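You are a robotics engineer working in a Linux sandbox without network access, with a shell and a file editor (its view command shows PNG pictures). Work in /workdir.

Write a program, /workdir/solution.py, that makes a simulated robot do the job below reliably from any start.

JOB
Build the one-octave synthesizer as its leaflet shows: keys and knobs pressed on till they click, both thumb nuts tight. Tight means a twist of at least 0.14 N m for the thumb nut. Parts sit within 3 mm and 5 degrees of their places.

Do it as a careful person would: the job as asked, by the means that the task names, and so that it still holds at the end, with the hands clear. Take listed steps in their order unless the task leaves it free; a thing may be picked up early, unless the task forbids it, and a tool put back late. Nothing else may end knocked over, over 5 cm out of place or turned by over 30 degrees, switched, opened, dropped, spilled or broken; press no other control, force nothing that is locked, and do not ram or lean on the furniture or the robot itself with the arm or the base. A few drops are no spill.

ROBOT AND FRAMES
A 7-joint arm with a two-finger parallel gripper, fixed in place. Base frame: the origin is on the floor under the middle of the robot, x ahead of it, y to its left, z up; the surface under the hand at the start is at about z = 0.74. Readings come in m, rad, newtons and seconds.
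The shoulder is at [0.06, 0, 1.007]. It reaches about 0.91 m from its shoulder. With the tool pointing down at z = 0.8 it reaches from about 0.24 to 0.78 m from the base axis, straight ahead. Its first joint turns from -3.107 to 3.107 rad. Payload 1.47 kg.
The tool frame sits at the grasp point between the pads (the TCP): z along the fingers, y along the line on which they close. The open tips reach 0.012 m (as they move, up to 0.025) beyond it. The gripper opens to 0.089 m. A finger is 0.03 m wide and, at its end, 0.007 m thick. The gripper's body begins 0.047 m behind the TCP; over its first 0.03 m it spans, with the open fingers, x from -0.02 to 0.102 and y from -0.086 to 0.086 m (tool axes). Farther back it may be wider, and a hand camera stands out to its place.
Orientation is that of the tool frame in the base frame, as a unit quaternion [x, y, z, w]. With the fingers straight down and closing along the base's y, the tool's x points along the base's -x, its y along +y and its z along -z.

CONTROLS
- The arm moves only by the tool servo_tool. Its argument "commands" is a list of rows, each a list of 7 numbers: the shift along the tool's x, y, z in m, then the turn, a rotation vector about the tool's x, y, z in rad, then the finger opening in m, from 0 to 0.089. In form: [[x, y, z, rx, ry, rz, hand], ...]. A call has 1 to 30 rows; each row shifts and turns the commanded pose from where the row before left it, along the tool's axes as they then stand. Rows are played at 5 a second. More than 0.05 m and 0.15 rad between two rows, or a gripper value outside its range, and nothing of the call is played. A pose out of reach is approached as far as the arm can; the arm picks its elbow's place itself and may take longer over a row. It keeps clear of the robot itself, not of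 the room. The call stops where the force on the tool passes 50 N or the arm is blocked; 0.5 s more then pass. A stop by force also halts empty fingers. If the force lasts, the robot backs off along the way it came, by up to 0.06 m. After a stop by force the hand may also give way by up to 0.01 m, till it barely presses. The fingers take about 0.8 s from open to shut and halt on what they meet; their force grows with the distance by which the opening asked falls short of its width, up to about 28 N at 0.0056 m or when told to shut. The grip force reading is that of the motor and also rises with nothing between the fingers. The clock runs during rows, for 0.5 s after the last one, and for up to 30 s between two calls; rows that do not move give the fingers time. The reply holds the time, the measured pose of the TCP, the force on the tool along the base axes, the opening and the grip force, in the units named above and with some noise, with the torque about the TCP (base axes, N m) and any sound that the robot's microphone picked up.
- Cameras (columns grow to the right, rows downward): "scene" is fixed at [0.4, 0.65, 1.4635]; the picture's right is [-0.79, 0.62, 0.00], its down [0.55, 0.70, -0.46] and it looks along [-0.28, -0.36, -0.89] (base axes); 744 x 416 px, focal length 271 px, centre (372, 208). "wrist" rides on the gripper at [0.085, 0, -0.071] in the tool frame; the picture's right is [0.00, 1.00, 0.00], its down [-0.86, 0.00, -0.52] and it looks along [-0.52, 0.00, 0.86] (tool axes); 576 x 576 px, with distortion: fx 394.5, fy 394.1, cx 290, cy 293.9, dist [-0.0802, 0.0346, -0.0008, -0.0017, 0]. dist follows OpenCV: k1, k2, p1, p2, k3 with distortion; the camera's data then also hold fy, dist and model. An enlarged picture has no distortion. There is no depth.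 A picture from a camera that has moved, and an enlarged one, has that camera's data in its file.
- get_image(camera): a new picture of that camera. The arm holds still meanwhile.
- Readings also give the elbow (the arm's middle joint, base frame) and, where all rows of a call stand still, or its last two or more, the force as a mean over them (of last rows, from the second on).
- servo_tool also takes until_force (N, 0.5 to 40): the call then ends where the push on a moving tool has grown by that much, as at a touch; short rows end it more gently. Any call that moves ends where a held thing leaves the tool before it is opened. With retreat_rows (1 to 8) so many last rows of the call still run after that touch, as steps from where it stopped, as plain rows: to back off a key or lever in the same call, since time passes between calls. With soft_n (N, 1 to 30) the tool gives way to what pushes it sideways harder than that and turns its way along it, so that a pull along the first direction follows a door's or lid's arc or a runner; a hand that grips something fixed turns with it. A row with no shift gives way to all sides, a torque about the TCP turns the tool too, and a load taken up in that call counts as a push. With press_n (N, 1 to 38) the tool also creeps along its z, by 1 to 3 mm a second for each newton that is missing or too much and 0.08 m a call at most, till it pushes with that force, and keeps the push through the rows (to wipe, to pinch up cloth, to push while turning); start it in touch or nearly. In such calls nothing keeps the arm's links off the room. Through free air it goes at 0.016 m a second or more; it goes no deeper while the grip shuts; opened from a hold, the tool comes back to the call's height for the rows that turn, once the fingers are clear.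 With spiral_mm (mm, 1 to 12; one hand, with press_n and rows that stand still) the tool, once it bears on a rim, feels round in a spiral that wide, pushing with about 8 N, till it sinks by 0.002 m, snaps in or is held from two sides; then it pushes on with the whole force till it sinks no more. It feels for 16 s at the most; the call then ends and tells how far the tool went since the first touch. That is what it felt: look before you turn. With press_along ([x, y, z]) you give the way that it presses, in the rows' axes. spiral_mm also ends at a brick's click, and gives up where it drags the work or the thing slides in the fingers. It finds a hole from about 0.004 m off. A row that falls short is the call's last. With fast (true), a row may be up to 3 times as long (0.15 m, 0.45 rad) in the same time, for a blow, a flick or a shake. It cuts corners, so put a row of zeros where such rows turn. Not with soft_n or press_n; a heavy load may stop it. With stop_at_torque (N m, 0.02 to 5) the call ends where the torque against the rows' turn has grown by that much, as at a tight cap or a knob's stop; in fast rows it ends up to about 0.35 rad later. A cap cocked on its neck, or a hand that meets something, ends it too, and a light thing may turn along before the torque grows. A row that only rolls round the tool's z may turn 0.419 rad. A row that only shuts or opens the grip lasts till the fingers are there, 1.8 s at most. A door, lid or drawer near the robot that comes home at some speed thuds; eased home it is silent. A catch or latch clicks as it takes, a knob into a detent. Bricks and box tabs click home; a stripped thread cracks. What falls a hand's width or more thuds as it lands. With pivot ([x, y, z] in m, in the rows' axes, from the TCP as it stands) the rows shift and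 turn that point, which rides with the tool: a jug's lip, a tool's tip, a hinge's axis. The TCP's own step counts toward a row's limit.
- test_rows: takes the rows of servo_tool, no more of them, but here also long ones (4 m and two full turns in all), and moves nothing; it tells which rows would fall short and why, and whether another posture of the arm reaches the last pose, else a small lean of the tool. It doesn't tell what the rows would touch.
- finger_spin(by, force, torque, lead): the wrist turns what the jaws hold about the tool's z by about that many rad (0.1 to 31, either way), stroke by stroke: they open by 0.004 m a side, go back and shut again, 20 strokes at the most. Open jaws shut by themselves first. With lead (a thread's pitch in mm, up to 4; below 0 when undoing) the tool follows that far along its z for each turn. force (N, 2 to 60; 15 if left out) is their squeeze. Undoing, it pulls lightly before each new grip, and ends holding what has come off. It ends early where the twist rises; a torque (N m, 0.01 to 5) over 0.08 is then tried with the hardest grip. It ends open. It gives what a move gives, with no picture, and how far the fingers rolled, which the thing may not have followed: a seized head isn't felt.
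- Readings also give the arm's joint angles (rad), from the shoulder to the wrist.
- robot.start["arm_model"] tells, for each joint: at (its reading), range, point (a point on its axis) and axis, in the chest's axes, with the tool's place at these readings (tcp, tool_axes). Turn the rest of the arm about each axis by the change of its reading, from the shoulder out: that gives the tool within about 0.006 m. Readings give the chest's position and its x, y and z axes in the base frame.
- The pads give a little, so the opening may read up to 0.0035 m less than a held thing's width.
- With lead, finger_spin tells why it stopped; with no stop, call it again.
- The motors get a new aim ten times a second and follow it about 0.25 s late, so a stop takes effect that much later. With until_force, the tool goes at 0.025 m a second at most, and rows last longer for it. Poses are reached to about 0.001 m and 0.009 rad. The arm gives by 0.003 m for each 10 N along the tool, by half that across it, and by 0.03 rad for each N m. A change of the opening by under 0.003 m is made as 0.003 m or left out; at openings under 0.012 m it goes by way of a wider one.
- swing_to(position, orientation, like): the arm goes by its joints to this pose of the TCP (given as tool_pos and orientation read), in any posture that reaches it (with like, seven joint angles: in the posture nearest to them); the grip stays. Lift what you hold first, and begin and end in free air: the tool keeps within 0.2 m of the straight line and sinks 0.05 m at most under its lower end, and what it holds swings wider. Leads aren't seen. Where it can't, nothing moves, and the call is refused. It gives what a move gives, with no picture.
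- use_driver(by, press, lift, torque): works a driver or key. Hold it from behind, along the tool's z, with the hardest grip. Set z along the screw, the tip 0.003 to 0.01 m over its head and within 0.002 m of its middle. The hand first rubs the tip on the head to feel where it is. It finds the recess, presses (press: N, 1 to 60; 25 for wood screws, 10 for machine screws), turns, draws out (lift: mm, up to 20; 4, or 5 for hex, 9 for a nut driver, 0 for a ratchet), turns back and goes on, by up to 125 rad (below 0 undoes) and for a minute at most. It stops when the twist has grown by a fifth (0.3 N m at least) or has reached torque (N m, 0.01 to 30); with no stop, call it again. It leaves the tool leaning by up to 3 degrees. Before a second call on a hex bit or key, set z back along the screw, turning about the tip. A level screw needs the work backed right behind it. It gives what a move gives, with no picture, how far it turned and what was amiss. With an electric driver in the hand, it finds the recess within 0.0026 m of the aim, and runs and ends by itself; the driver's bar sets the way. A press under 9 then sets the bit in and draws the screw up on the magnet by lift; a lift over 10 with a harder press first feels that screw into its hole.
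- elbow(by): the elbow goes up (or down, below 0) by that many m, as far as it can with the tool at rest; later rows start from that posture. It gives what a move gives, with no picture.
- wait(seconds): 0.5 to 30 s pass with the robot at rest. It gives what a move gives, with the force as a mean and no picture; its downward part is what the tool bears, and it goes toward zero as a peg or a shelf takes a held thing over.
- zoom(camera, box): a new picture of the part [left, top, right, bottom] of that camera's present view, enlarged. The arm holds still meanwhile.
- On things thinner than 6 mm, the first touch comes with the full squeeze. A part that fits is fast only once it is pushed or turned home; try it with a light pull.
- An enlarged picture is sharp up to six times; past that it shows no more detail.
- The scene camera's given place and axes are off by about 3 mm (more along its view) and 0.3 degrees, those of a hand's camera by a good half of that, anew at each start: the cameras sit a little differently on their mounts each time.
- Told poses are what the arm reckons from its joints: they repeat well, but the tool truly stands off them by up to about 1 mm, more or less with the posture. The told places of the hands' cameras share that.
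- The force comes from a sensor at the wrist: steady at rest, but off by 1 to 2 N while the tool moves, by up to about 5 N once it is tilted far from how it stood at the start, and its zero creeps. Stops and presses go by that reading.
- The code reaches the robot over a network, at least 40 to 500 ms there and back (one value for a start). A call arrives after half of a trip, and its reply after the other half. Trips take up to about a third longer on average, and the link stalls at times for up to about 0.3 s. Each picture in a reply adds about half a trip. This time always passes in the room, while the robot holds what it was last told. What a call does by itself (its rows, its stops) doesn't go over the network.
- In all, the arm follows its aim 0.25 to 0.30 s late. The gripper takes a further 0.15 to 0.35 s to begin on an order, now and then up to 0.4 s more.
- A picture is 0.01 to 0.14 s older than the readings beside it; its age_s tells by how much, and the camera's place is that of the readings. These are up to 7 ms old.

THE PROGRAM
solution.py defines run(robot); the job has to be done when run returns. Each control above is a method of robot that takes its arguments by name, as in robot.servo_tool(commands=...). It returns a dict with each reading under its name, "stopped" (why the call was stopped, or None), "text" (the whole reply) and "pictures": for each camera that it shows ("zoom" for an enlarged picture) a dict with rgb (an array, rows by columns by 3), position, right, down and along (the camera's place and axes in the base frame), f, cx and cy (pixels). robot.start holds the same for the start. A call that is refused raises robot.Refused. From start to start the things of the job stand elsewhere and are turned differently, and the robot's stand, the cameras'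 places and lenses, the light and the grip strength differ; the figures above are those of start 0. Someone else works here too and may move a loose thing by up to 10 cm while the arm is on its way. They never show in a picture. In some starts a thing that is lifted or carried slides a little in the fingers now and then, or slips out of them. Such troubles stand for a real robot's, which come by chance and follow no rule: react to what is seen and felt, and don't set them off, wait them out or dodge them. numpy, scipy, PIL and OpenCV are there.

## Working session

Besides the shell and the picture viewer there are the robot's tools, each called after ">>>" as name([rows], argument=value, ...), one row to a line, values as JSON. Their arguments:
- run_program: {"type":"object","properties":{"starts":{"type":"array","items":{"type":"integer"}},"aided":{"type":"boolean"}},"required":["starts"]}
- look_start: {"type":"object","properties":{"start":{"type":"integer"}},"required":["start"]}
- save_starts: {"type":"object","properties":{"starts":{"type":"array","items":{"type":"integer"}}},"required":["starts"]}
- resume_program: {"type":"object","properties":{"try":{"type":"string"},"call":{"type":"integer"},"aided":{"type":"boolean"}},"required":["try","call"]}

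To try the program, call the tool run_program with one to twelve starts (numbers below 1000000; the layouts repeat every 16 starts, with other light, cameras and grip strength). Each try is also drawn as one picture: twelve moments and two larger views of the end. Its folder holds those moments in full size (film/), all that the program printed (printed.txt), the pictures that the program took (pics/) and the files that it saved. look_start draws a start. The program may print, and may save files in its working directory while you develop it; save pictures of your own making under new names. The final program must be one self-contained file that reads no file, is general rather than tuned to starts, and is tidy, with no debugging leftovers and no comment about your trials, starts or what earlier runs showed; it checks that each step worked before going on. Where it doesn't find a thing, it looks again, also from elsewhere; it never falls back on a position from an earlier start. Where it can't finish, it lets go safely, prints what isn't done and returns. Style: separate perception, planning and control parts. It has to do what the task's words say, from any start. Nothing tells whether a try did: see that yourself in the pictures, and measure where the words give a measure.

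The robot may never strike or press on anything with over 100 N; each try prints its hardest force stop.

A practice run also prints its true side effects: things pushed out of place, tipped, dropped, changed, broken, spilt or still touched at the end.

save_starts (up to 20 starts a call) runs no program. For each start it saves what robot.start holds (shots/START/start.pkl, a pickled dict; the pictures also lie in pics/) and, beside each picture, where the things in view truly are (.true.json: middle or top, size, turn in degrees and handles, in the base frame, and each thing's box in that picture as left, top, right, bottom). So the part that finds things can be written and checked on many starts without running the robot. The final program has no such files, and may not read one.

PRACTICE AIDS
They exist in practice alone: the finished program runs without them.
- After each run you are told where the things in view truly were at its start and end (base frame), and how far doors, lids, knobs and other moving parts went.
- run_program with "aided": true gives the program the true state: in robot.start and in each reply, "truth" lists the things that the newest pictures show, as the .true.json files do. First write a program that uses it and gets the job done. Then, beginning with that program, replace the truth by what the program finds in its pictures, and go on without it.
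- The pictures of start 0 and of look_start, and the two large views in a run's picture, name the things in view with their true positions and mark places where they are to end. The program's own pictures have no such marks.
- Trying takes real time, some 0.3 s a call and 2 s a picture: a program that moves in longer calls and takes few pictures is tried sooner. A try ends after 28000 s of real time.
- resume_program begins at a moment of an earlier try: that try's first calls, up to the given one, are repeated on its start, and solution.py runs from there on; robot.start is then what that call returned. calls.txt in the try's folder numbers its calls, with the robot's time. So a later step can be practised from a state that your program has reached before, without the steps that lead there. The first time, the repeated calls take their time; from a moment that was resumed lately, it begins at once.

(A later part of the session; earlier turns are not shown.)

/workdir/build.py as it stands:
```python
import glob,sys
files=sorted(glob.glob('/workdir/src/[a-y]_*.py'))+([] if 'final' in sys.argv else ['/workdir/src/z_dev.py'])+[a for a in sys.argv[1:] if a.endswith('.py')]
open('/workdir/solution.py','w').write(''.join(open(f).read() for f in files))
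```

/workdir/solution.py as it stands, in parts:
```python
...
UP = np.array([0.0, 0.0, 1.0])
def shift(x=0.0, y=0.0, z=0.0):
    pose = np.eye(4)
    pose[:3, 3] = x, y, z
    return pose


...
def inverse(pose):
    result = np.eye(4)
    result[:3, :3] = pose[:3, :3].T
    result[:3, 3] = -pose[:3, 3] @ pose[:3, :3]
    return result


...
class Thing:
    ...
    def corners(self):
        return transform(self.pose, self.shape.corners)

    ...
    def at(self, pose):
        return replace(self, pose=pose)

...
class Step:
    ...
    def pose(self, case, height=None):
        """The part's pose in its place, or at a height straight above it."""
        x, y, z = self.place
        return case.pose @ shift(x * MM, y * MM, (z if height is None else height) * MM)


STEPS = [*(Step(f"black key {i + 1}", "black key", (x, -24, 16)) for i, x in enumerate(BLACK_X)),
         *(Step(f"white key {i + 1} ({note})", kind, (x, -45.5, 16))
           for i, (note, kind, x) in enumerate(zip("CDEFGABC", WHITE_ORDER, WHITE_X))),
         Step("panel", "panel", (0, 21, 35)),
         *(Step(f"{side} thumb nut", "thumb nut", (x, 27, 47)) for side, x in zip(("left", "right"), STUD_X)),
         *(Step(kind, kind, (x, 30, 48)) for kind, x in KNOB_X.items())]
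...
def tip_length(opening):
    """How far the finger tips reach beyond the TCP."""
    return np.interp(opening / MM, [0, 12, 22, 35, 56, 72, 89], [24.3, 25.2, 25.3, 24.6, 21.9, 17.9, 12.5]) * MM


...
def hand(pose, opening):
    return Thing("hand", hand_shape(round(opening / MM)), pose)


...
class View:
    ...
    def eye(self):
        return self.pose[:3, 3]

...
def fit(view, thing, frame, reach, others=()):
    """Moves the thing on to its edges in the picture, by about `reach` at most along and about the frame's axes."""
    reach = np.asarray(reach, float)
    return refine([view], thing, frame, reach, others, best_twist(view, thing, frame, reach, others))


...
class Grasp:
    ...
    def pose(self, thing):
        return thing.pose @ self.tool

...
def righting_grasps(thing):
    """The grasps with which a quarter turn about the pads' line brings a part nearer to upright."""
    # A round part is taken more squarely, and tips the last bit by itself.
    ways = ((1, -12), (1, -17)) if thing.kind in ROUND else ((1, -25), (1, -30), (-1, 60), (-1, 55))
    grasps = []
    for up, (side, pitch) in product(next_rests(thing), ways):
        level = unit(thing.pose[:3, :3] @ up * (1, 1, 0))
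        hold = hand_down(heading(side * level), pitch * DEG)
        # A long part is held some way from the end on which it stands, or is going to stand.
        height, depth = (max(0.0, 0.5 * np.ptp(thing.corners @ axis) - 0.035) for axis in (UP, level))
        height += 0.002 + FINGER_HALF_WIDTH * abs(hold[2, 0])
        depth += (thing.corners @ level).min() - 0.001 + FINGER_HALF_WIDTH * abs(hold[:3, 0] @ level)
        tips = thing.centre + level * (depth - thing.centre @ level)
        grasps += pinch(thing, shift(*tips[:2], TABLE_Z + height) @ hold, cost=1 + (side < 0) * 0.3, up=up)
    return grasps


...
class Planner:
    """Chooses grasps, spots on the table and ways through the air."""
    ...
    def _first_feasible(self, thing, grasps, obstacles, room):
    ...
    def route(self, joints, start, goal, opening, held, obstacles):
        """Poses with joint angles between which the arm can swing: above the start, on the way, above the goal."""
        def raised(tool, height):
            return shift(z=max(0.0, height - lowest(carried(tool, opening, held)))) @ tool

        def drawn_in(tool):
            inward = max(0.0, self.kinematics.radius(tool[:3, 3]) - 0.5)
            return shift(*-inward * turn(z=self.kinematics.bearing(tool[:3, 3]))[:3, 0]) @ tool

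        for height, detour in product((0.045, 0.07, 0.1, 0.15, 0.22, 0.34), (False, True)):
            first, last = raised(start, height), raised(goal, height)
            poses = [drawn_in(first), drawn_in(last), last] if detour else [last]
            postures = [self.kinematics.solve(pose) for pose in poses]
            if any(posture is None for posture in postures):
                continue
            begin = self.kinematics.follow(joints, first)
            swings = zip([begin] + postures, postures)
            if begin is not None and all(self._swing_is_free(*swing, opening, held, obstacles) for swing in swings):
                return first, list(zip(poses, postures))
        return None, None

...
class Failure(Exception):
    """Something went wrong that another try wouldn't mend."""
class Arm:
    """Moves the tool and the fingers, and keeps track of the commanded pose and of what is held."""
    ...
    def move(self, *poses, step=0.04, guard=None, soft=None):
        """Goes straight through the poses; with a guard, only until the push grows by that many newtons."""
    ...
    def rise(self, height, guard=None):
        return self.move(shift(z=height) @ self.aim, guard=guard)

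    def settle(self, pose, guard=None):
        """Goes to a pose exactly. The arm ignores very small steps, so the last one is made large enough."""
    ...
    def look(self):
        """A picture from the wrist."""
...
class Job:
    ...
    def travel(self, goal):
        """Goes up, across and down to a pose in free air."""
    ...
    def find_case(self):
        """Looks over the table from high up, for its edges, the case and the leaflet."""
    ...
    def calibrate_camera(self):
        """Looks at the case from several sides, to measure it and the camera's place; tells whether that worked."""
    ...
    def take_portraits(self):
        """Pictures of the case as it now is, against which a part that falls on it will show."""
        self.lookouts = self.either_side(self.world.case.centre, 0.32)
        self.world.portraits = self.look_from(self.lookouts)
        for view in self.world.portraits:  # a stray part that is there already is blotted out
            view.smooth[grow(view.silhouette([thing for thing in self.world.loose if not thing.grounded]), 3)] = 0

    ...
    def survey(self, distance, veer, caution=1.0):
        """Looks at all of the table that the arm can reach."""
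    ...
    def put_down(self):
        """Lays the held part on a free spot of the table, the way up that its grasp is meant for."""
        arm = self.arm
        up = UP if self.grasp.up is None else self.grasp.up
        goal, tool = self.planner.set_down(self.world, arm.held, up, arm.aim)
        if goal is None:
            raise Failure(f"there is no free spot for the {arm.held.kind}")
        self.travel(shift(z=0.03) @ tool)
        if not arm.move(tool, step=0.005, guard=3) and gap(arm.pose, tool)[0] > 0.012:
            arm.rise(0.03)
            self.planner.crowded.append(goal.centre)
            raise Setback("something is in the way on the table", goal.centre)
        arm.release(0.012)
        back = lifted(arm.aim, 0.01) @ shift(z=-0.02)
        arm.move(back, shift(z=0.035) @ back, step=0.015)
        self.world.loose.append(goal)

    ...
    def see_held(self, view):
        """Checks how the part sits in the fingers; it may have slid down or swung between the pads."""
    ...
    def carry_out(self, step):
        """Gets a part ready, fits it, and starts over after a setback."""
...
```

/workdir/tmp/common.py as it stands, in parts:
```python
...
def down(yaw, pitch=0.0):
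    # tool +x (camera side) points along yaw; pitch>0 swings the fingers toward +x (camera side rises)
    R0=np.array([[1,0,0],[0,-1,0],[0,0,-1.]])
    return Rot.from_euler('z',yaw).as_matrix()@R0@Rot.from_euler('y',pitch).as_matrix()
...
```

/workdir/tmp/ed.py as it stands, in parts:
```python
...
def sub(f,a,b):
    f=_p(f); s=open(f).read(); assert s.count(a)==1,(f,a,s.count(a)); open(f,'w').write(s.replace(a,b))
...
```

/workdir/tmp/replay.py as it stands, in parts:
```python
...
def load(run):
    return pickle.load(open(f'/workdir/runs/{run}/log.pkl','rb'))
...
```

View /workdir/tmp/m.png

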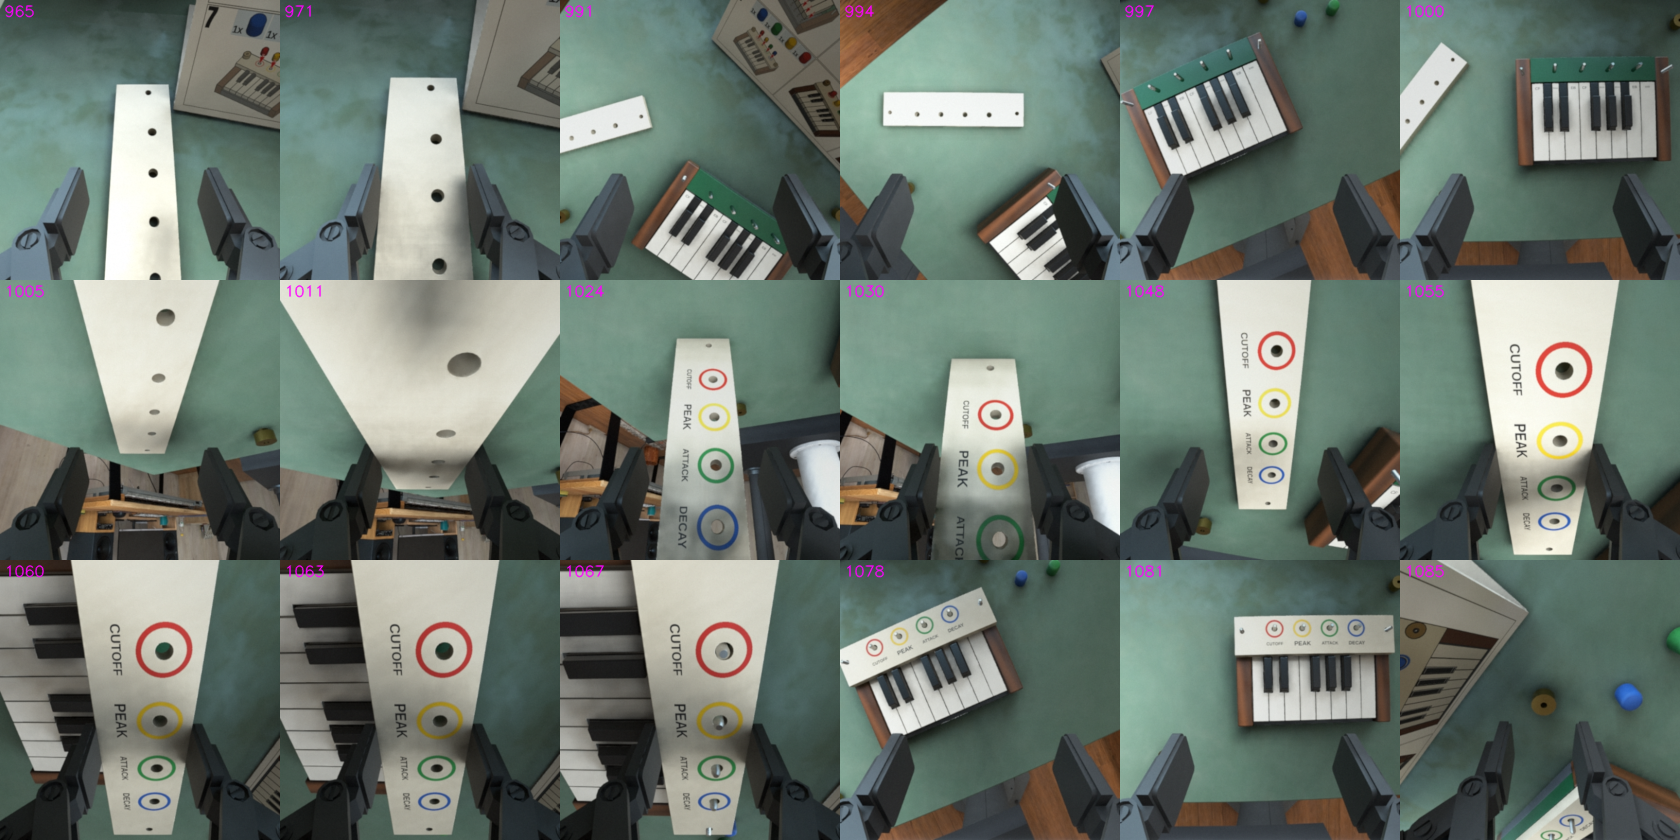

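```bash
cd /workdir
cat src/z_dev.py; cat tmp/x_panel.py; cat tmp/ed.py
```

```text
# ---------------------------------------------------------------- development only
import sys as _sys, pickle as _pickle, time as _time, traceback as _tb
_LOG = []
def _fmt(x):
    if isinstance(x, Thing): return f"<{x.kind} {np.round(x.centre*1000,1)} up{np.round(x.pose[2,:3],2)} y{heading(x.pose[:3,1])/DEG:.1f}>"
    if isinstance(x, Grasp): return f"<w{x.width*1000:.1f} o{x.opening*1000:.0f} c{x.cost:.2f} k{np.linalg.norm(x.skew)/DEG:.0f}>"
    if isinstance(x, Step): return x.name
    return ''
class _Rec:
    def __init__(s, robot):
        s._r = robot; s.start = robot.start; s.Refused = robot.Refused; s.n = 0
        _LOG.append(('start', {}, s._strip(robot.start)))
    def _strip(s, r):
        r = dict(r); r.pop('text', None)
        if 'pictures' in r: r['pictures'] = {k: {a: b for a, b in p.items() if a != 'rgb'} for k, p in r['pictures'].items()}
        return r
    def __getattr__(s, name):
        def call(**k):
            try: r = getattr(s._r, name)(**k)
            except s._r.Refused as e:
                _LOG.append((name, k, str(e))); print('      REFUSED', name, str(e)[:200]); raise
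            _LOG.append((name, k, s._strip(r))); s.n += 1
            if r.get('stopped') or r.get('heard'):
                print(f"      #{s.n} {name} t{r.get('t')} z{r['tool_pos'][2]*1000-740.2:.1f} F{r['ft_force']} w{r['width']}", (r.get('stopped') or '')[:45], r.get('heard') or '')
            return r
        return call
def _trace(cls, name):
    f = getattr(cls, name)
    def g(self, *a, **k):
        print(f"  {name} #{_REC.n}", *[_fmt(x) for x in a]); return f(self, *a, **k)
    setattr(cls, name, g)
for _n in ('find_case','calibrate_camera','survey','pick','put_down','lower_into_place','press_home','tighten','slide_free','recover','take_stock'):
    _trace(Job, _n)
_DUMP = []
def _pt(t): return (t.kind, len(t.shape.solids), t.pose, [s.drawing for s in t.shape.solids] if t.kind == 'leaflet' else None)
def _pv(v): return dict(n=v.n, mount=inverse(v.told) @ v.pose, hand=v.hand.pose, opening=v.opening)
_look = Arm.look
def _look2(self):
    v = _look(self); v.n = _REC.n; v.opening = max(self.width, 0); return v
Arm.look = _look2
_up = World.update
def _up2(w, views, needed, caution):
    before = [_pt(t) for t in w.loose]; lost = w.lost; case = _pt(w.case); t0 = _time.process_time()
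    _up(w, views, needed, caution)
    if not any(d['who'] == 'table' for d in _DUMP): _DUMP.append(dict(who='table', n=0, table={k: v for k, v in w.table.__dict__.items()}))
    _DUMP.append(dict(n=_REC.n, who='stock', views=[_pv(v) for v in views], before=before, loose=[_pt(t) for t in w.loose], fixtures=[_pt(t) for t in w.fixtures], needed=needed, lost=lost, case=case, portraits=[_pv(p) for p in w.portraits]))
    got = Counter(t.kind for t in w.loose)
    print('    stock', len(views), 'views; missing', dict(needed - got), 'extra', dict(got - needed), 'lost', lost, '->', w.lost, 'odd', [_fmt(t) for t in w.loose if not (t.grounded and (t.upright or t.kind == 'black key'))], 'cpu %.0f' % (_time.process_time() - t0))
World.update = _up2
_fl = World._search
def _fl2(w, views):
    f = sorted(_fl(w, views), key=lambda r: -r.support); print('    search', [round(r.support, 2) for r in f[:4]], _fmt(f[0].thing) if f else ''); return f
World._search = _fl2
_fit = fit
def fit(view, thing, frame, reach, others=()):
    r = _fit(view, thing, frame, reach, others)
    f = _sys._getframe(1)
    while f.f_code.co_name in ('fit_on_table', '<genexpr>', '<listcomp>', 'tried'): f = f.f_back
    who = f.f_code.co_name
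    if who not in ('things', 'is_gone', 'identify') and not (who == 'see_held' and not np.any(reach)): _note_fit(who, view, thing, r, frame, reach, others)
    return r
def _note_fit(who, view, thing, r, frame, reach, others):
    d = difference(frame, r.thing.pose @ inverse(thing.pose) @ frame)
    print(f"    fit #{_REC.n} {who} {r.thing.kind} s{r.support:.2f} mm{np.round(d[:3]*1000,1)} deg{np.round(d[3:]/DEG,1)}")
    _DUMP.append(dict(n=_REC.n, who=who, view=_pv(view), thing=_pt(thing), out=_pt(r.thing), support=r.support, frame=frame, reach=reach, others=[_pt(o) for o in others]))
_id = identify
def identify(view, thing, others):
    r = _id(view, thing, others); _note_fit('inspect', view, thing, r, shift(*thing.centre), None, others); return r
_us = Job.underside
def _us2(self):
    r = _us(self); p = inverse(self.world.case.pose) @ self.arm.pose @ self.arm.held.pose; s = STEPS[self.done]
    print(f"    at #{_REC.n} off{np.round(p[:2,3]*1000-s.place[:2],1)} z{r.min():.1f}..{r.max():.1f}"); return r
Job.underside = _us2
_ld = label_darkness
def label_darkness(*a):
    r = _ld(*a); print('    label', a[2], r); return r
_KEEP = False
_run = run
def run(robot):
    global _REC
    _REC = _Rec(robot); real = _sys.stdout; t0 = _time.process_time()
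    np.set_printoptions(suppress=True, linewidth=200)
    if not _KEEP: _sys.stdout = open('out.txt', 'w', buffering=1)
    try: _run(_REC)
    except Exception:
        if _KEEP: raise
        print(_tb.format_exc())
    finally:
        if not _KEEP:
            print('cpu', _time.process_time() - t0); _sys.stdout = real
            _pickle.dump(_LOG, open('log.pkl', 'wb')); _pickle.dump(_DUMP, open('dump.pkl', 'wb'))
            L = [l.strip()[:110] for l in open('out.txt') if not l.startswith(' ')]
            print(' | '.join(L[-6:])[-300:])

_P, _F, _MAX, _KINDS = 1.0, (0.8, 1.0), 8, ('panel', 'thumb nut', 'red knob', 'yellow knob', 'green knob', 'blue knob')
_travel = Job.travel
_state = {}
def _travel2(self, goal):
    arm = self.arm
    rng = _state.setdefault('rng', np.random.default_rng(int(abs(_REC.start['pictures']['wrist']['rgb'].sum())) % 100000))
    who = _sys._getframe(1).f_code.co_name
    if arm.held and who == 'lower_into_place' and (not _KINDS or arm.held.kind in _KINDS) and _state.get('n', 0) < _MAX and _state.get('last') != self.done and rng.random() < _P:
        first, stops = self.planner.route(arm.joints, arm.aim, goal, arm.width, arm.held, self.obstacles())
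        if stops and len(stops) == 1:
            _state['n'] = _state.get('n', 0) + 1; _state['last'] = self.done
            arm.move(first); j0 = arm.joints; f = rng.uniform(*_F)
            length = gap(first, stops[0][0])[0]; f0 = max(0.0, f - 0.05 / max(length, 0.05))
            a, b = [j0 + x * (stops[0][1] - j0) for x in (f0, f)]
            pa, pb = [self.kinematics.forward(x)[0] for x in (a, b)]
            if f0 > 0.02: arm.swing(pa, a)
            pb = shift(*pb[:3, 3] - arm.aim[:3, 3]) @ arm.aim
            rows = arm._rows(arm.aim, pb, 0.014)
            for r in rows: r[6] = min(arm.width + 0.008, 0.089)
            print('DROP', arm.held.kind, _REC.n, np.round(transform(inverse(self.world.case.pose), pb[:3, 3]) * 1000))
            arm.aim = pb; arm._note(arm.robot.servo_tool(commands=np.array(rows).tolist()))
            arm._note(arm.robot.servo_tool(commands=[[0] * 7])); arm._note(arm.robot.wait(seconds=1.0)); arm._check_hold()
    return _travel(self, goal)
Job.travel = _travel2
def _p(f): return '/workdir/src/'+f+('' if f.endswith('.py') else '.py')
def sub(f,a,b):
    f=_p(f); s=open(f).read(); assert s.count(a)==1,(f,a,s.count(a)); open(f,'w').write(s.replace(a,b))
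def between(f,a,b,new):
    f=_p(f); s=open(f).read(); assert s.count(a)==1,(f,a,s.count(a)); i=s.index(a); j=s.index(b,i+1) if b else len(s); open(f,'w').write(s[:i]+new+s[j:])
```

```bash
cd /workdir && cat > tmp/x_flip.py <<'E'

_nr = next_rests
_want = {'sign': 1}
def next_rests(thing):
    if thing.kind != 'panel': return _nr(thing)
    x, y, z = np.eye(3)
    return [x, -x] if abs(thing.pose[2, 2]) > 0.9 else [z * _want['sign']]
_ug = Planner.useful_grasp
def _ug2(self, thing, obstacles, room=0.003):
    if thing.kind == 'panel' and _want['sign'] < 0:
        if thing.pose[2, 2] < -0.97: return True
        return self._first_feasible(thing, righting_grasps(thing), obstacles, room)
    return _ug(self, thing, obstacles, room)
Planner.useful_grasp = _ug2
class _Done(Exception): pass
_np = Planner.next_pick
def _np2(self, world, kind):
    for t in world.loose:
        if t.kind == 'panel' and t.grounded and t.pose[2, 2] * _want['sign'] > 0.97: raise _Done()
    return _np(self, world, kind)
Planner.next_pick = _np2
_mv = Arm.move
def _mv2(self, *poses, **k):
    if _sys._getframe(1).f_code.co_name == 'put_down' and k.get('step') == 0.005 and self.held.kind == 'panel':
        v = self.look(); tool = v.hand.pose; pads = tool @ shift(z=tip_length(self.width) - 0.004)
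        th = self.held.at(tool @ self.held.pose); r = fit(v, th, pads, [0.002, 0.0005, 0.008, 0.005, 0.25, 0.005], [])
        end = poses[-1] @ inverse(tool) @ r.thing.pose
        print('    plumb', np.round(end[2, :3], 3), 'now', np.round(r.thing.pose[2, :3], 3))
    return _mv(self, *poses, **k)
Arm.move = _mv2
def _build(self):
    self.arm.rise(0.1); self.find_case(); self.calibrate_camera(); self.take_portraits(); self.survey(0.42, 0.0)
    for cycle in range(6):
        _want['sign'] = -1 if cycle % 2 == 0 else 1
        try: self.carry_out(STEPS[13])
        except _Done: print('TURNED', cycle, _REC.n)
Job.build = _build
E
python3 build.py tmp/x_flip.py; python3 -m py_compile solution.py
```

```text
(no output)
```

>>> run_program(starts=[6,8,3], aided=true)

```text
start 6: the program ran to its end; ended at 1666 s after 836 calls; force stops 0; side effects: none; picture: runs/031_start6/film.png
truly, at the start (base frame, m): knob panel middle [0.432, -0.351, 0.746], turned -99.0 degrees; black piano key middle [0.311, -0.136, 0.746], turned -43.0 degrees; black piano key middle [0.31, -0.317, 0.746], turned 58.0 degrees; black piano key middle [0.436, -0.573, 0.746], turned -50.0 degrees; black piano key middle [0.321, -0.423, 0.746], turned 30.0 degrees; black piano key middle [0.561, -0.412, 0.746], turned 152.0 degrees; white cf piano key middle [0.546, 0.129, 0.749], turned 95.0 degrees; white dga piano key middle [0.466, 0.281, 0.749], turned -98.0 degrees; white eb piano key middle [0.408, 0.145, 0.749], turned -161.0 degrees; white cf piano key middle [0.323, 0.242, 0.749], turned 178.0 degrees; white dga piano key middle [0.697, 0.269, 0.749], turned -166.0 degrees; white dga piano key middle [0.582, -0.016, 0.749], turned 0.0 degrees; white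 eb piano key middle [0.532, 0.185, 0.749], turned -86.0 degrees; white end piano key middle [0.3, 0.052, 0.749], turned -171.0 degrees; thumb nut middle [0.332, 0.152, 0.747], turned -27.0 degrees; thumb nut middle [0.61, -0.243, 0.747], turned -48.0 degrees
truly, at the end (base frame, m): knob panel middle [0.435, -0.373, 0.746], turned 80.0 degrees; black piano key middle [0.311, -0.136, 0.746], turned -43.0 degrees; black piano key middle [0.31, -0.317, 0.746], turned 58.0 degrees; black piano key middle [0.436, -0.573, 0.746], turned -50.0 degrees; black piano key middle [0.321, -0.423, 0.746], turned 30.0 degrees; black piano key middle [0.561, -0.412, 0.746], turned 152.0 degrees; white cf piano key middle [0.546, 0.129, 0.749], turned 95.0 degrees; white eb piano key middle [0.408, 0.145, 0.749], turned -161.0 degrees; white cf piano key middle [0.323, 0.242, 0.749], turned 178.0 degrees; white dga piano key middle [0.697, 0.269, 0.749], turned -166.0 degrees; white dga piano key middle [0.582, -0.016, 0.749], turned 0.0 degrees; white eb piano key middle [0.532, 0.185, 0.749], turned -86.0 degrees; white end piano key middle [0.3, 0.052, 0.749], turned -171.0 degrees; thumb nut middle [0.332, 0.152, 0.747], turned -27.0 degrees; thumb nut middle [0.61, -0.243, 0.747], turned -48.0 degrees; red knob middle [0.661, -0.476, 0.749], turned 62.0 degrees
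panel: there is no free way | panel: there is no free way | panel: there is no free way | TURNED 5 823 | Not done: black key 1, black key 2, black key 3, black key 4, black key 5, white key 1 (C), white key 2 (D), w | cpu 209.268757865

start 8: the program ran to its end; ended at 898 s after 472 calls; force stops 0; side effects: none; picture: runs/031_start8/film.png
truly, at the start (base frame, m): knob panel middle [0.554, 0.006, 0.746], turned -94.0 degrees; black piano key middle [0.433, -0.053, 0.746], turned -54.0 degrees; black piano key middle [0.349, 0.185, 0.746], turned 4.0 degrees; black piano key middle [0.411, -0.146, 0.746], turned 79.0 degrees; black piano key middle [0.311, -0.036, 0.746], turned -146.0 degrees; black piano key middle [0.42, 0.11, 0.746], turned -85.0 degrees; white cf piano key middle [0.571, 0.463, 0.749], turned -59.0 degrees; white dga piano key middle [0.461, 0.646, 0.749], turned 87.0 degrees; white eb piano key middle [0.39, 0.565, 0.749], turned 49.0 degrees; white cf piano key middle [0.507, 0.697, 0.749], turned 86.0 degrees; white dga piano key middle [0.424, 0.428, 0.749], turned -75.0 degrees; white dga piano key middle [0.608, 0.625, 0.749], turned 91.0 degrees; white eb piano key middle [0.625, 0.54, 0.749], turned -99.0 degrees; white end piano key middle [0.331, 0.424, 0.749], turned 8.0 degrees; thumb nut middle [0.426, 0.491, 0.747], turned -81.0 degrees; thumb nut middle [0.505, -0.173, 0.747], turned -55.0 degrees
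truly, at the end (base frame, m): knob panel middle [0.553, 0.07, 0.746], turned -160.0 degrees; black piano key middle [0.433, -0.053, 0.746], turned -54.0 degrees; black piano key middle [0.349, 0.185, 0.746], turned 4.0 degrees; black piano key middle [0.411, -0.146, 0.746], turned 79.0 degrees; black piano key middle [0.311, -0.036, 0.746], turned -146.0 degrees; black piano key middle [0.42, 0.11, 0.746], turned -85.0 degrees; white cf piano key middle [0.571, 0.463, 0.749], turned -59.0 degrees; white dga piano key middle [0.461, 0.646, 0.749], turned 87.0 degrees; white eb piano key middle [0.39, 0.565, 0.749], turned 49.0 degrees; white cf piano key middle [0.507, 0.697, 0.749], turned 86.0 degrees; white dga piano key middle [0.424, 0.428, 0.749], turned -75.0 degrees; white dga piano key middle [0.608, 0.625, 0.749], turned 91.0 degrees; white eb piano key middle [0.625, 0.54, 0.749], turned -99.0 degrees; white end piano key middle [0.331, 0.424, 0.749], turned 8.0 degrees; thumb nut middle [0.426, 0.491, 0.747], turned -81.0 degrees; yellow knob middle [0.638, -0.062, 0.749], turned 80.0 degrees
TURNED 4 400 | panel: there is no free way | panel: there is no free way | TURNED 5 469 | Not done: black key 1, black key 2, black key 3, black key 4, black key 5, white key 1 (C), white key 2 (D), w | cpu 121.07929973899999

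start 3: the program ran to its end; ended at 4388 s after 2384 calls; force stops 0; side effects: oct panel on the floor; picture: runs/031_start3/film.png
truly, at the start (base frame, m): knob panel middle [0.58, 0.166, 0.746], turned -49.0 degrees; black piano key middle [0.262, 0.3, 0.746], turned 31.0 degrees; black piano key middle [0.569, 0.037, 0.746], turned 114.0 degrees; black piano key middle [0.809, 0.278, 0.746], turned -123.0 degrees; black piano key middle [0.703, 0.194, 0.746], turned -131.0 degrees; black piano key middle [0.708, 0.027, 0.746], turned -43.0 degrees; white cf piano key middle [0.336, 0.591, 0.749], turned -46.0 degrees; white dga piano key middle [0.135, 0.569, 0.749], turned -109.0 degrees; white eb piano key middle [0.221, 0.705, 0.749], turned -45.0 degrees; white cf piano key middle [0.055, 0.494, 0.749], turned -132.0 degrees; white dga piano key middle [0.292, 0.713, 0.749], turned -39.0 degrees; white dga piano key middle [0.373, 0.542, 0.749], turned -48.0 degrees; white eb piano key middle [0.301, 0.638, 0.749], turned -39.0 degrees; white end piano key middle [0.166, 0.427, 0.749], turned 153.0 degrees; thumb nut middle [0.407, 0.177, 0.747], turned -36.0 degrees; thumb nut middle [0.338, 0.223, 0.747], turned 161.0 degrees
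truly, at the end (base frame, m): knob panel middle [0.402, -0.744, 0.006], turned 52.0 degrees; black piano key middle [0.262, 0.3, 0.746], turned 31.0 degrees; black piano key middle [0.596, 0.002, 0.746], turned 111.0 degrees; black piano key middle [0.809, 0.278, 0.746], turned -123.0 degrees; black piano key middle [0.704, 0.193, 0.746], turned 53.0 degrees; black piano key middle [0.708, 0.027, 0.746], turned -43.0 degrees; white cf piano key middle [0.336, 0.591, 0.749], turned -46.0 degrees; white dga piano key middle [0.135, 0.569, 0.749], turned -109.0 degrees; white eb piano key middle [0.221, 0.705, 0.749], turned -45.0 degrees; white cf piano key middle [0.055, 0.494, 0.749], turned -132.0 degrees; white dga piano key middle [0.292, 0.713, 0.749], turned -39.0 degrees; white dga piano key middle [0.373, 0.542, 0.749], turned -48.0 degrees; white eb piano key middle [0.301, 0.638, 0.749], turned -39.0 degrees; white end piano key middle [0.166, 0.427, 0.749], turned 153.0 degrees; thumb nut middle [0.407, 0.177, 0.747], turned -36.0 degrees; thumb nut middle [0.338, 0.223, 0.747], turned 161.0 degrees
panel: no panel can be taken | panel: the fingers didn't get the panel | panel: the fingers didn't get the panel | Gave up: the panel isn't to be found | Not done: black key 1, black key 2, black key 3, black key 4, black key 5, white key 1 (C), white key 2 (D), w | cpu 2324.8781009639997
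```

```bash
cd /workdir; for s in 8 6; do echo == $s; grep -E 'plumb|^panel|TURNED|inspect|thud|see_gripped' runs/031_start$s/out.txt | cut -c1-110 | uniq -c | sed 's/^ *//' | head -48; done
```

```text
== 8
1     fit #78 inspect panel s0.93 mm[ 0.2 -2.6  0. ] deg[0. 0. 0.]
1     fit #84 see_gripped panel s0.56 mm[-0.2 -0.9  0. ] deg[ 0.  0. -0.]
1     plumb [-1.     0.001  0.002] now [-1.     0.001  0.   ]
2 panel: there is no free way
1     fit #100 inspect panel s1.00 mm[-1.6  1.4  0. ] deg[ 0.   0.  -0.2]
1     fit #106 see_gripped panel s0.93 mm[ 0.2 -0.4  0. ] deg[-0.  0.  0.]
1     plumb [-1.     0.001  0.002] now [-1.     0.     0.006]
1     fit #121 inspect panel s0.99 mm[-1.5  0.5  0. ] deg[-0.  -0.  -0.3]
1     fit #129 see_gripped panel s1.00 mm[-0.6 -0.2  0. ] deg[-0. -0.  0.]
1     plumb [-0.052 -0.001 -0.999] now [-0.053  0.003 -0.999]
1 TURNED 0 138
1     fit #144 inspect panel s1.00 mm[-3.5 -0.8  0. ] deg[ 0.   0.  -0.3]
1     fit #150 see_gripped panel s0.83 mm[-1.1  0.1  0. ] deg[-0.  -0.   0.1]
1     plumb [ 1.    -0.002 -0.   ] now [ 1.  0. -0.]
2 panel: there is no free way
1     fit #167 inspect panel s1.00 mm[-0.5  1.  -0. ] deg[ 0. -0.  0.]
1     fit #173 see_gripped panel s0.93 mm[-0.3  0.3  0. ] deg[ 0.  0. -0.]
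1     plumb [ 1.     0.001 -0.002] now [1.    0.003 0.   ]
1     fit #188 inspect panel s0.89 mm[-1.3  1.4  0. ] deg[ 0.   0.  -0.3]
1     fit #195 see_gripped panel s0.82 mm[-0.1  0.2 -0. ] deg[-0. -0. -0.]
1     plumb [0.054 0.001 0.999] now [ 0.055 -0.003  0.998]
1 TURNED 1 204
1     fit #210 inspect panel s0.92 mm[-2.2 -0.3  0. ] deg[-0. -0. -0.]
1     fit #216 see_gripped panel s0.70 mm[-0.3 -0.   0. ] deg[ 0. -0.  0.]
1     plumb [-1.    -0.    -0.001] now [-1.     0.     0.001]
2 panel: there is no free way
1     fit #233 inspect panel s1.00 mm[-1.3  1.2  0. ] deg[-0.  -0.   0.4]
1     fit #239 see_gripped panel s0.93 mm[ 0.2 -0.1  0. ] deg[0. 0. 0.]
1     plumb [-1.     0.001  0.001] now [-1.     0.001  0.003]
1     fit #254 inspect panel s0.99 mm[-1.5  0.9  0. ] deg[-0.  -0.   0.1]
1     fit #260 see_gripped panel s1.00 mm[-0.  -0.4  0. ] deg[-0.   0.   0.1]
1     plumb [-0.049  0.    -0.999] now [-0.051  0.004 -0.999]
1 TURNED 2 269
1     fit #275 inspect panel s1.00 mm[-3.5 -0.5  0. ] deg[-0.  -0.  -0.3]
1     fit #281 see_gripped panel s0.83 mm[-1.1 -0.1  0. ] deg[0.  0.  0.1]
1     plumb [ 1.    -0.002 -0.   ] now [ 1.     0.002 -0.001]
2 panel: there is no free way
1     fit #298 inspect panel s1.00 mm[-1.   1.7  0. ] deg[-0.  -0.   0.7]
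1     fit #304 see_gripped panel s0.93 mm[-0.  -0.1 -0. ] deg[-0. -0. -0.]
1     plumb [1.    0.002 0.001] now [1.    0.004 0.003]
1     fit #319 inspect panel s0.91 mm[-1.   1.4  0. ] deg[ 0.   0.  -0.5]
1     fit #325 see_gripped panel s0.92 mm[ 0.4  0.1 -0. ] deg[0.  0.  0.1]
1     plumb [0.055 0.    0.998] now [ 0.059 -0.003  0.998]
1 TURNED 3 334
1     fit #340 inspect panel s0.92 mm[-1.6 -0.1  0. ] deg[-0.   0.  -0.2]
1     fit #346 see_gripped panel s0.70 mm[-0.4 -0.4  0. ] deg[ 0.   0.  -0.1]
1     plumb [-1.     0.002 -0.002] now [-1.    -0.    -0.003]
2 panel: there is no free way
== 6
1     fit #82 inspect panel s0.73 mm[ 0.6 -0.3  0. ] deg[0. 0. 0.]
1     fit #88 see_gripped panel s0.48 mm[-0.4  0.   0. ] deg[0.  0.  0.4]
1     plumb [1.    0.003 0.009] now [1.    0.007 0.01 ]
2 panel: there is no free way
1     fit #108 inspect panel s0.94 mm[0.5 0.5 0. ] deg[ 0.  -0.   2.3]
1     fit #114 see_gripped panel s0.89 mm[-0.3 -0.4  0. ] deg[-0.  0. -0.]
1     plumb [ 1.     0.008 -0.001] now [1.    0.016 0.   ]
1 panel: there is no free way
1     fit #129 inspect panel s0.70 mm[1.5 2.  0. ] deg[0.  0.  0.4]
1     fit #135 see_gripped panel s0.64 mm[0.1 0.7 0. ] deg[-0.   0.   0.6]
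1     plumb [ 1.    -0.001  0.004] now [ 1.    -0.     0.003]
1 panel: there is no free way
1     fit #154 inspect panel s0.69 mm[0.4 0.1 0. ] deg[ 0.   0.  -0.2]
1     fit #160 see_gripped panel s0.55 mm[0. 0. 0.] deg[0.  0.  0.4]
1     plumb [ 1.    -0.001  0.005] now [ 1.    -0.003  0.009]
1 panel: there is no free way
1     fit #176 inspect panel s0.60 mm[ 0.3 -0.4  0. ] deg[-0.  -0.  -0.2]
1     fit #182 see_gripped panel s0.48 mm[0.5 0.1 0. ] deg[0.  0.  0.7]
1     plumb [ 1.    -0.001  0.008] now [ 1.    -0.002  0.013]
1     fit #197 inspect panel s0.88 mm[0.5 1.1 0. ] deg[-0.  -0.  -4.6]
1     fit #203 see_gripped panel s0.87 mm[0.5 0.5 0. ] deg[-0.  -0.   0.3]
1     plumb [ 0.048 -0.    -0.999] now [ 0.05   0.001 -0.999]
1 TURNED 0 212
1     fit #218 inspect panel s1.00 mm[1.4 6.7 0. ] deg[-0.  -0.   0.1]
1     fit #224 see_gripped panel s0.69 mm[-0.3  2.2  0. ] deg[0.  0.  0.4]
1     plumb [-1.     0.005 -0.005] now [-1.     0.008 -0.004]
2 panel: there is no free way
1     fit #245 inspect panel s0.93 mm[-0.   0.1  0. ] deg[-0.  -0.   2.7]
1     fit #251 see_gripped panel s0.89 mm[-0.5 -0.3  0. ] deg[0. 0. 0.]
1     plumb [-1.     0.007  0.001] now [-1.     0.006  0.001]
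1 panel: there is no free way
1     fit #266 inspect panel s1.00 mm[1.2 1.5 0. ] deg[ 0.  -0.   0.8]
1     fit #272 see_gripped panel s1.00 mm[-0.1  0.3  0. ] deg[ 0.  -0.   0.2]
1     plumb [-1.    -0.    -0.002] now [-1.     0.005 -0.004]
1 panel: there is no free way
1     fit #291 inspect panel s0.98 mm[ 0.7 -0.7  0. ] deg[-0.  -0.   0.3]
1     fit #297 see_gripped panel s0.79 mm[0.9 0.4 0. ] deg[ 0.   0.  -0.1]
1     plumb [-1.     0.    -0.005] now [-1.    -0.001 -0.008]
1 panel: there is no free way
1     fit #313 inspect panel s0.79 mm[-0.6 -0.2  0. ] deg[-0.  -0.   2.7]
1     fit #319 see_gripped panel s0.77 mm[-0.8 -0.   0. ] deg[ 0.   0.  -0.2]
1     plumb [-1.    -0.    -0.006] now [-1.     0.    -0.011]
1     fit #334 inspect panel s0.80 mm[1.5 1.5 0. ] deg[ 0.  -0.  -0.3]
1     fit #340 see_gripped panel s0.79 mm[-0.   0.1  0. ] deg[-0.   0.  -0.2]
1     plumb [-0.062  0.001  0.998] now [-0.064  0.     0.998]
1 TURNED 1 349
1     fit #355 inspect panel s0.71 mm[-3.1  2.8  0. ] deg[0.  0.  0.7]
1     fit #361 see_gripped panel s0.46 mm[1.1 0.3 0. ] deg[ 0.  -0.  -0.5]
```

```bash
cd /workdir && grep -E 'plumb|^panel|TURNED|inspect|thud|stock ' runs/031_start3/out.txt | sed -e 's/mm\[.*//' -e 's/now.*//' -e 's/ missing.*lost/ /' -e 's/^ *//' | cut -c1-120 | uniq -c | sed 's/^ *//' | head -60
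```

```text
1 take_stock #44  
1 stock 9 views;  None -> None odd [] cpu 32
1 fit #75 inspect panel s0.91 
1 plumb [1.    0.002 0.004] 
2 panel: there is no free way
1 fit #101 inspect panel s0.89 
1 plumb [ 1.    -0.002  0.001] 
1 panel: there is no free way
1 fit #123 inspect panel s0.72 
1 plumb [ 1.    -0.003  0.002] 
1 panel: there is no free way
1 fit #144 inspect panel s0.73 
1 plumb [1.    0.001 0.005] 
1 panel: there is no free way
1 fit #169 inspect panel s0.77 
1 plumb [1.    0.001 0.001] 
1 panel: there is no free way
1 fit #190 inspect panel s0.07 
1 panel: the panel isn't where it was seen
1 take_stock #190 
1 stock 4 views;  panel -> None odd ['<panel [489.6  68.1 746.2] up[-0.  0. -1.] y-31.2>'] cpu 15
1 TURNED 0 203
1 fit #207 inspect panel s0.97 
1 plumb [-0.003 -0.    -1.   ] 
1 fit #226 inspect panel s1.00 
1 plumb [ 0.998 -0.002 -0.059] 
2 panel: there is no free way
1 fit #253 inspect panel s0.03 
1 panel: the panel isn't where it was seen
1 take_stock #253 
1 stock 4 views;  panel -> None odd ['<panel [667.4 239.4 756. ] up[-0.    0.3  -0.95] y-87.8>'] cpu 15
1 fit #270 inspect panel s0.99 
1 plumb [-0.     0.3   -0.954] 
1 fit #289 inspect panel s1.00 
1 plumb [ 1.     0.    -0.003] 
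1 panel: there is no free way
1 fit #311 inspect panel s0.66 
1 plumb [ 1.     0.004 -0.001] 
1 panel: there is no free way
1 fit #332 inspect panel s0.85 
1 plumb [ 1.     0.    -0.006] 
1 panel: there is no free way
1 fit #358 inspect panel s0.78 
1 plumb [ 1.    -0.001 -0.005] 
1 panel: there is no free way
1 fit #380 inspect panel s0.78 
1 plumb [ 1.    -0.    -0.003] 
1 fit #401 inspect panel s0.43 
1 panel: the panel isn't where it was seen
1 take_stock #401 
1 stock 4 views;  panel -> None odd [] cpu 13
1 TURNED 1 414
1 fit #418 inspect panel s0.98 
1 plumb [1.    0.    0.002] 
2 panel: there is no free way
1 fit #444 inspect panel s0.99 
1 panel: the arm didn't get there
1 panel: the panel slipped out of the fingers
1 take_stock #461 
1 stock 4 views;  panel -> None odd ['<panel [589.1 185.8 776.3] up[ 0.05  1.   -0.04] y-133.7>'] cpu 21
```

```bash
cd /workdir && python3 - <<'E'
import pickle,numpy as np
L=pickle.load(open('runs/031_start8/log.pkl','rb'))
for i in list(range(77,100)):
    n,k,r=L[i]
    if n=='wait': print(i,n,r['ft_force'],r['moment'],r['width'])
E
cat > tmp/e1.py <<'E'
from ed import *
sub('e_plan','''        # A long part is held some way from the end on which it stands, or is going to stand.
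        height, depth = (max(0.0, 0.5 * np.ptp(thing.corners @ axis) - 0.035) for axis in (UP, level))
''','''        # A long part is held some way from the end on which it stands, or is going to stand; the panel is
        # held near its other end, so that the hand can change sides above it.
        share = 0.93 if thing.kind == "panel" else 0.5
        height, depth = (max(0.0, share * np.ptp(thing.corners @ axis) - 0.035) for axis in (UP, level))
''')
sub('e_plan','(0.045, 0.07, 0.1, 0.15, 0.22, 0.34)','(0.045, 0.07, 0.1, 0.15, 0.22, 0.26, 0.29, 0.34)')
sub('g_job','''        self.travel(shift(z=0.03) @ tool)
        if not arm.move(tool, step=0.005, guard=3) and''','''        self.travel(shift(z=0.03) @ tool)
        if np.ptp(goal.corners[:, 2]) > 0.15:  # something so tall only stays up if it is plumb
            self.see_held(arm.look())
            tool = shift(z=0.0007) @ goal.pose @ inverse(arm.held.pose)
            arm.settle(shift(z=0.01) @ tool)
        if not arm.move(tool, step=0.005, guard=3) and''')
E
(cd tmp && python3 e1.py) && sed -i 's/for cycle in range(6)/for cycle in range(4)/' tmp/x_flip.py && python3 - <<'E'
s=open('/workdir/tmp/x_flip.py').read()
s+='''
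_rc = Job.recover
def _rc2(self, setback, attempt):
    if attempt > 7: raise Failure('harness limit')
    return _rc(self, setback, attempt)
Job.recover = _rc2
'''
open('/workdir/tmp/x_flip.py','w').write(s)
E
python3 build.py tmp/x_flip.py; python3 -m py_compile solution.py
```

```text
79 wait [0.1, -1.1, 0.6] [0.18, 0.02, -0.02] 0.072
85 wait [-0.1, -1.1, 0.9] [0.32, 0.08, 0.02] 0.056
91 wait [-0.1, -0.5, -1.9] [0.06, -0.03, 0.05] 0.056
```

>>> run_program(starts=[6,8,3], aided=true)

```text
start 6: the program ran to its end; ended at 561 s after 332 calls; force stops 0; side effects: none; picture: runs/032_start6/film.png
truly, at the start (base frame, m): knob panel middle [0.432, -0.351, 0.746], turned -99.0 degrees; black piano key middle [0.311, -0.136, 0.746], turned -43.0 degrees; black piano key middle [0.31, -0.317, 0.746], turned 58.0 degrees; black piano key middle [0.436, -0.573, 0.746], turned -50.0 degrees; black piano key middle [0.321, -0.423, 0.746], turned 30.0 degrees; black piano key middle [0.561, -0.412, 0.746], turned 152.0 degrees; white cf piano key middle [0.546, 0.129, 0.749], turned 95.0 degrees; white dga piano key middle [0.466, 0.281, 0.749], turned -98.0 degrees; white eb piano key middle [0.408, 0.145, 0.749], turned -161.0 degrees; white cf piano key middle [0.323, 0.242, 0.749], turned 178.0 degrees; white dga piano key middle [0.697, 0.269, 0.749], turned -166.0 degrees; white dga piano key middle [0.582, -0.016, 0.749], turned 0.0 degrees; white eb piano key middle [0.532, 0.185, 0.749], turned -86.0 degrees; white end piano key middle [0.3, 0.052, 0.749], turned -171.0 degrees; thumb nut middle [0.332, 0.152, 0.747], turned -27.0 degrees; thumb nut middle [0.61, -0.243, 0.747], turned -48.0 degrees
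truly, at the end (base frame, m): knob panel middle [0.434, -0.372, 0.746], turned -80.0 degrees; black piano key middle [0.311, -0.136, 0.746], turned -43.0 degrees; black piano key middle [0.31, -0.317, 0.746], turned 58.0 degrees; black piano key middle [0.426, -0.574, 0.746], turned -65.0 degrees; black piano key middle [0.321, -0.423, 0.746], turned 30.0 degrees; black piano key middle [0.561, -0.412, 0.746], turned 152.0 degrees; white cf piano key middle [0.546, 0.129, 0.749], turned 95.0 degrees; white dga piano key middle [0.466, 0.281, 0.749], turned -98.0 degrees; white dga piano key middle [0.697, 0.269, 0.749], turned -166.0 degrees; white dga piano key middle [0.582, -0.016, 0.749], turned 0.0 degrees; white eb piano key middle [0.532, 0.185, 0.749], turned -86.0 degrees; white end piano key middle [0.3, 0.052, 0.749], turned -171.0 degrees; thumb nut middle [0.61, -0.243, 0.747], turned -48.0 degrees; red knob middle [0.661, -0.476, 0.749], turned 62.0 degrees; yellow knob middle [0.664, -0.427, 0.749], turned -71.0 degrees; green knob middle [0.545, -0.342, 0.749], turned 126.0 degrees
panel: the panel isn't where it was seen | TURNED 1 243 | TURNED 2 286 | TURNED 3 329 | Not done: black key 1, black key 2, black key 3, black key 4, black key 5, white key 1 (C), white key 2 (D), w | cpu 96.240173042

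start 8: the program ran to its end; ended at 422 s after 248 calls; force stops 0; side effects: none; picture: runs/032_start8/film.png
truly, at the start (base frame, m): knob panel middle [0.554, 0.006, 0.746], turned -94.0 degrees; black piano key middle [0.433, -0.053, 0.746], turned -54.0 degrees; black piano key middle [0.349, 0.185, 0.746], turned 4.0 degrees; black piano key middle [0.411, -0.146, 0.746], turned 79.0 degrees; black piano key middle [0.311, -0.036, 0.746], turned -146.0 degrees; black piano key middle [0.42, 0.11, 0.746], turned -85.0 degrees; white cf piano key middle [0.571, 0.463, 0.749], turned -59.0 degrees; white dga piano key middle [0.461, 0.646, 0.749], turned 87.0 degrees; white eb piano key middle [0.39, 0.565, 0.749], turned 49.0 degrees; white cf piano key middle [0.507, 0.697, 0.749], turned 86.0 degrees; white dga piano key middle [0.424, 0.428, 0.749], turned -75.0 degrees; white dga piano key middle [0.608, 0.625, 0.749], turned 91.0 degrees; white eb piano key middle [0.625, 0.54, 0.749], turned -99.0 degrees; white end piano key middle [0.331, 0.424, 0.749], turned 8.0 degrees; thumb nut middle [0.426, 0.491, 0.747], turned -81.0 degrees; thumb nut middle [0.505, -0.173, 0.747], turned -55.0 degrees
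truly, at the end (base frame, m): knob panel middle [0.53, -0.014, 0.746], turned -100.0 degrees; black piano key middle [0.433, -0.053, 0.746], turned -54.0 degrees; black piano key middle [0.349, 0.185, 0.746], turned 4.0 degrees; black piano key middle [0.411, -0.146, 0.746], turned 79.0 degrees; black piano key middle [0.311, -0.036, 0.746], turned -146.0 degrees; black piano key middle [0.42, 0.11, 0.746], turned -85.0 degrees; white cf piano key middle [0.571, 0.463, 0.749], turned -59.0 degrees; white dga piano key middle [0.461, 0.646, 0.749], turned 87.0 degrees; white eb piano key middle [0.39, 0.565, 0.749], turned 49.0 degrees; white cf piano key middle [0.507, 0.697, 0.749], turned 86.0 degrees; white dga piano key middle [0.424, 0.428, 0.749], turned -75.0 degrees; white dga piano key middle [0.608, 0.625, 0.749], turned 91.0 degrees; white eb piano key middle [0.625, 0.54, 0.749], turned -99.0 degrees; white end piano key middle [0.331, 0.424, 0.749], turned 8.0 degrees; thumb nut middle [0.426, 0.491, 0.747], turned -81.0 degrees; thumb nut middle [0.505, -0.173, 0.747], turned -55.0 degrees
TURNED 0 117 | TURNED 1 160 | TURNED 2 203 | TURNED 3 246 | Not done: black key 1, black key 2, black key 3, black key 4, black key 5, white key 1 (C), white key 2 (D), w | cpu 60.273151655

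start 3: the program ran to its end; ended at 502 s after 270 calls; force stops 0; side effects: none; picture: runs/032_start3/film.png
truly, at the start (base frame, m): knob panel middle [0.58, 0.166, 0.746], turned -49.0 degrees; black piano key middle [0.262, 0.3, 0.746], turned 31.0 degrees; black piano key middle [0.569, 0.037, 0.746], turned 114.0 degrees; black piano key middle [0.809, 0.278, 0.746], turned -123.0 degrees; black piano key middle [0.703, 0.194, 0.746], turned -131.0 degrees; black piano key middle [0.708, 0.027, 0.746], turned -43.0 degrees; white cf piano key middle [0.336, 0.591, 0.749], turned -46.0 degrees; white dga piano key middle [0.135, 0.569, 0.749], turned -109.0 degrees; white eb piano key middle [0.221, 0.705, 0.749], turned -45.0 degrees; white cf piano key middle [0.055, 0.494, 0.749], turned -132.0 degrees; white dga piano key middle [0.292, 0.713, 0.749], turned -39.0 degrees; white dga piano key middle [0.373, 0.542, 0.749], turned -48.0 degrees; white eb piano key middle [0.301, 0.638, 0.749], turned -39.0 degrees; white end piano key middle [0.166, 0.427, 0.749], turned 153.0 degrees; thumb nut middle [0.407, 0.177, 0.747], turned -36.0 degrees; thumb nut middle [0.338, 0.223, 0.747], turned 161.0 degrees
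truly, at the end (base frame, m): knob panel middle [0.592, 0.174, 0.746], turned -60.0 degrees; black piano key middle [0.262, 0.3, 0.746], turned 31.0 degrees; black piano key middle [0.569, 0.037, 0.746], turned 114.0 degrees; black piano key middle [0.809, 0.278, 0.746], turned -123.0 degrees; black piano key middle [0.703, 0.194, 0.746], turned -131.0 degrees; black piano key middle [0.708, 0.027, 0.746], turned -43.0 degrees; white cf piano key middle [0.336, 0.591, 0.749], turned -46.0 degrees; white dga piano key middle [0.135, 0.569, 0.749], turned -109.0 degrees; white eb piano key middle [0.221, 0.705, 0.749], turned -45.0 degrees; white cf piano key middle [0.055, 0.494, 0.749], turned -132.0 degrees; white dga piano key middle [0.292, 0.713, 0.749], turned -39.0 degrees; white dga piano key middle [0.373, 0.542, 0.749], turned -48.0 degrees; white eb piano key middle [0.301, 0.638, 0.749], turned -39.0 degrees; white end piano key middle [0.166, 0.427, 0.749], turned 153.0 degrees; thumb nut middle [0.407, 0.177, 0.747], turned -36.0 degrees; thumb nut middle [0.338, 0.223, 0.747], turned 161.0 degrees
TURNED 1 158 | panel: the panel slipped out of the fingers | TURNED 2 227 | TURNED 3 270 | Not done: black key 1, black key 2, black key 3, black key 4, black key 5, white key 1 (C), white key 2 (D), w | cpu 90.43469243599999
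```

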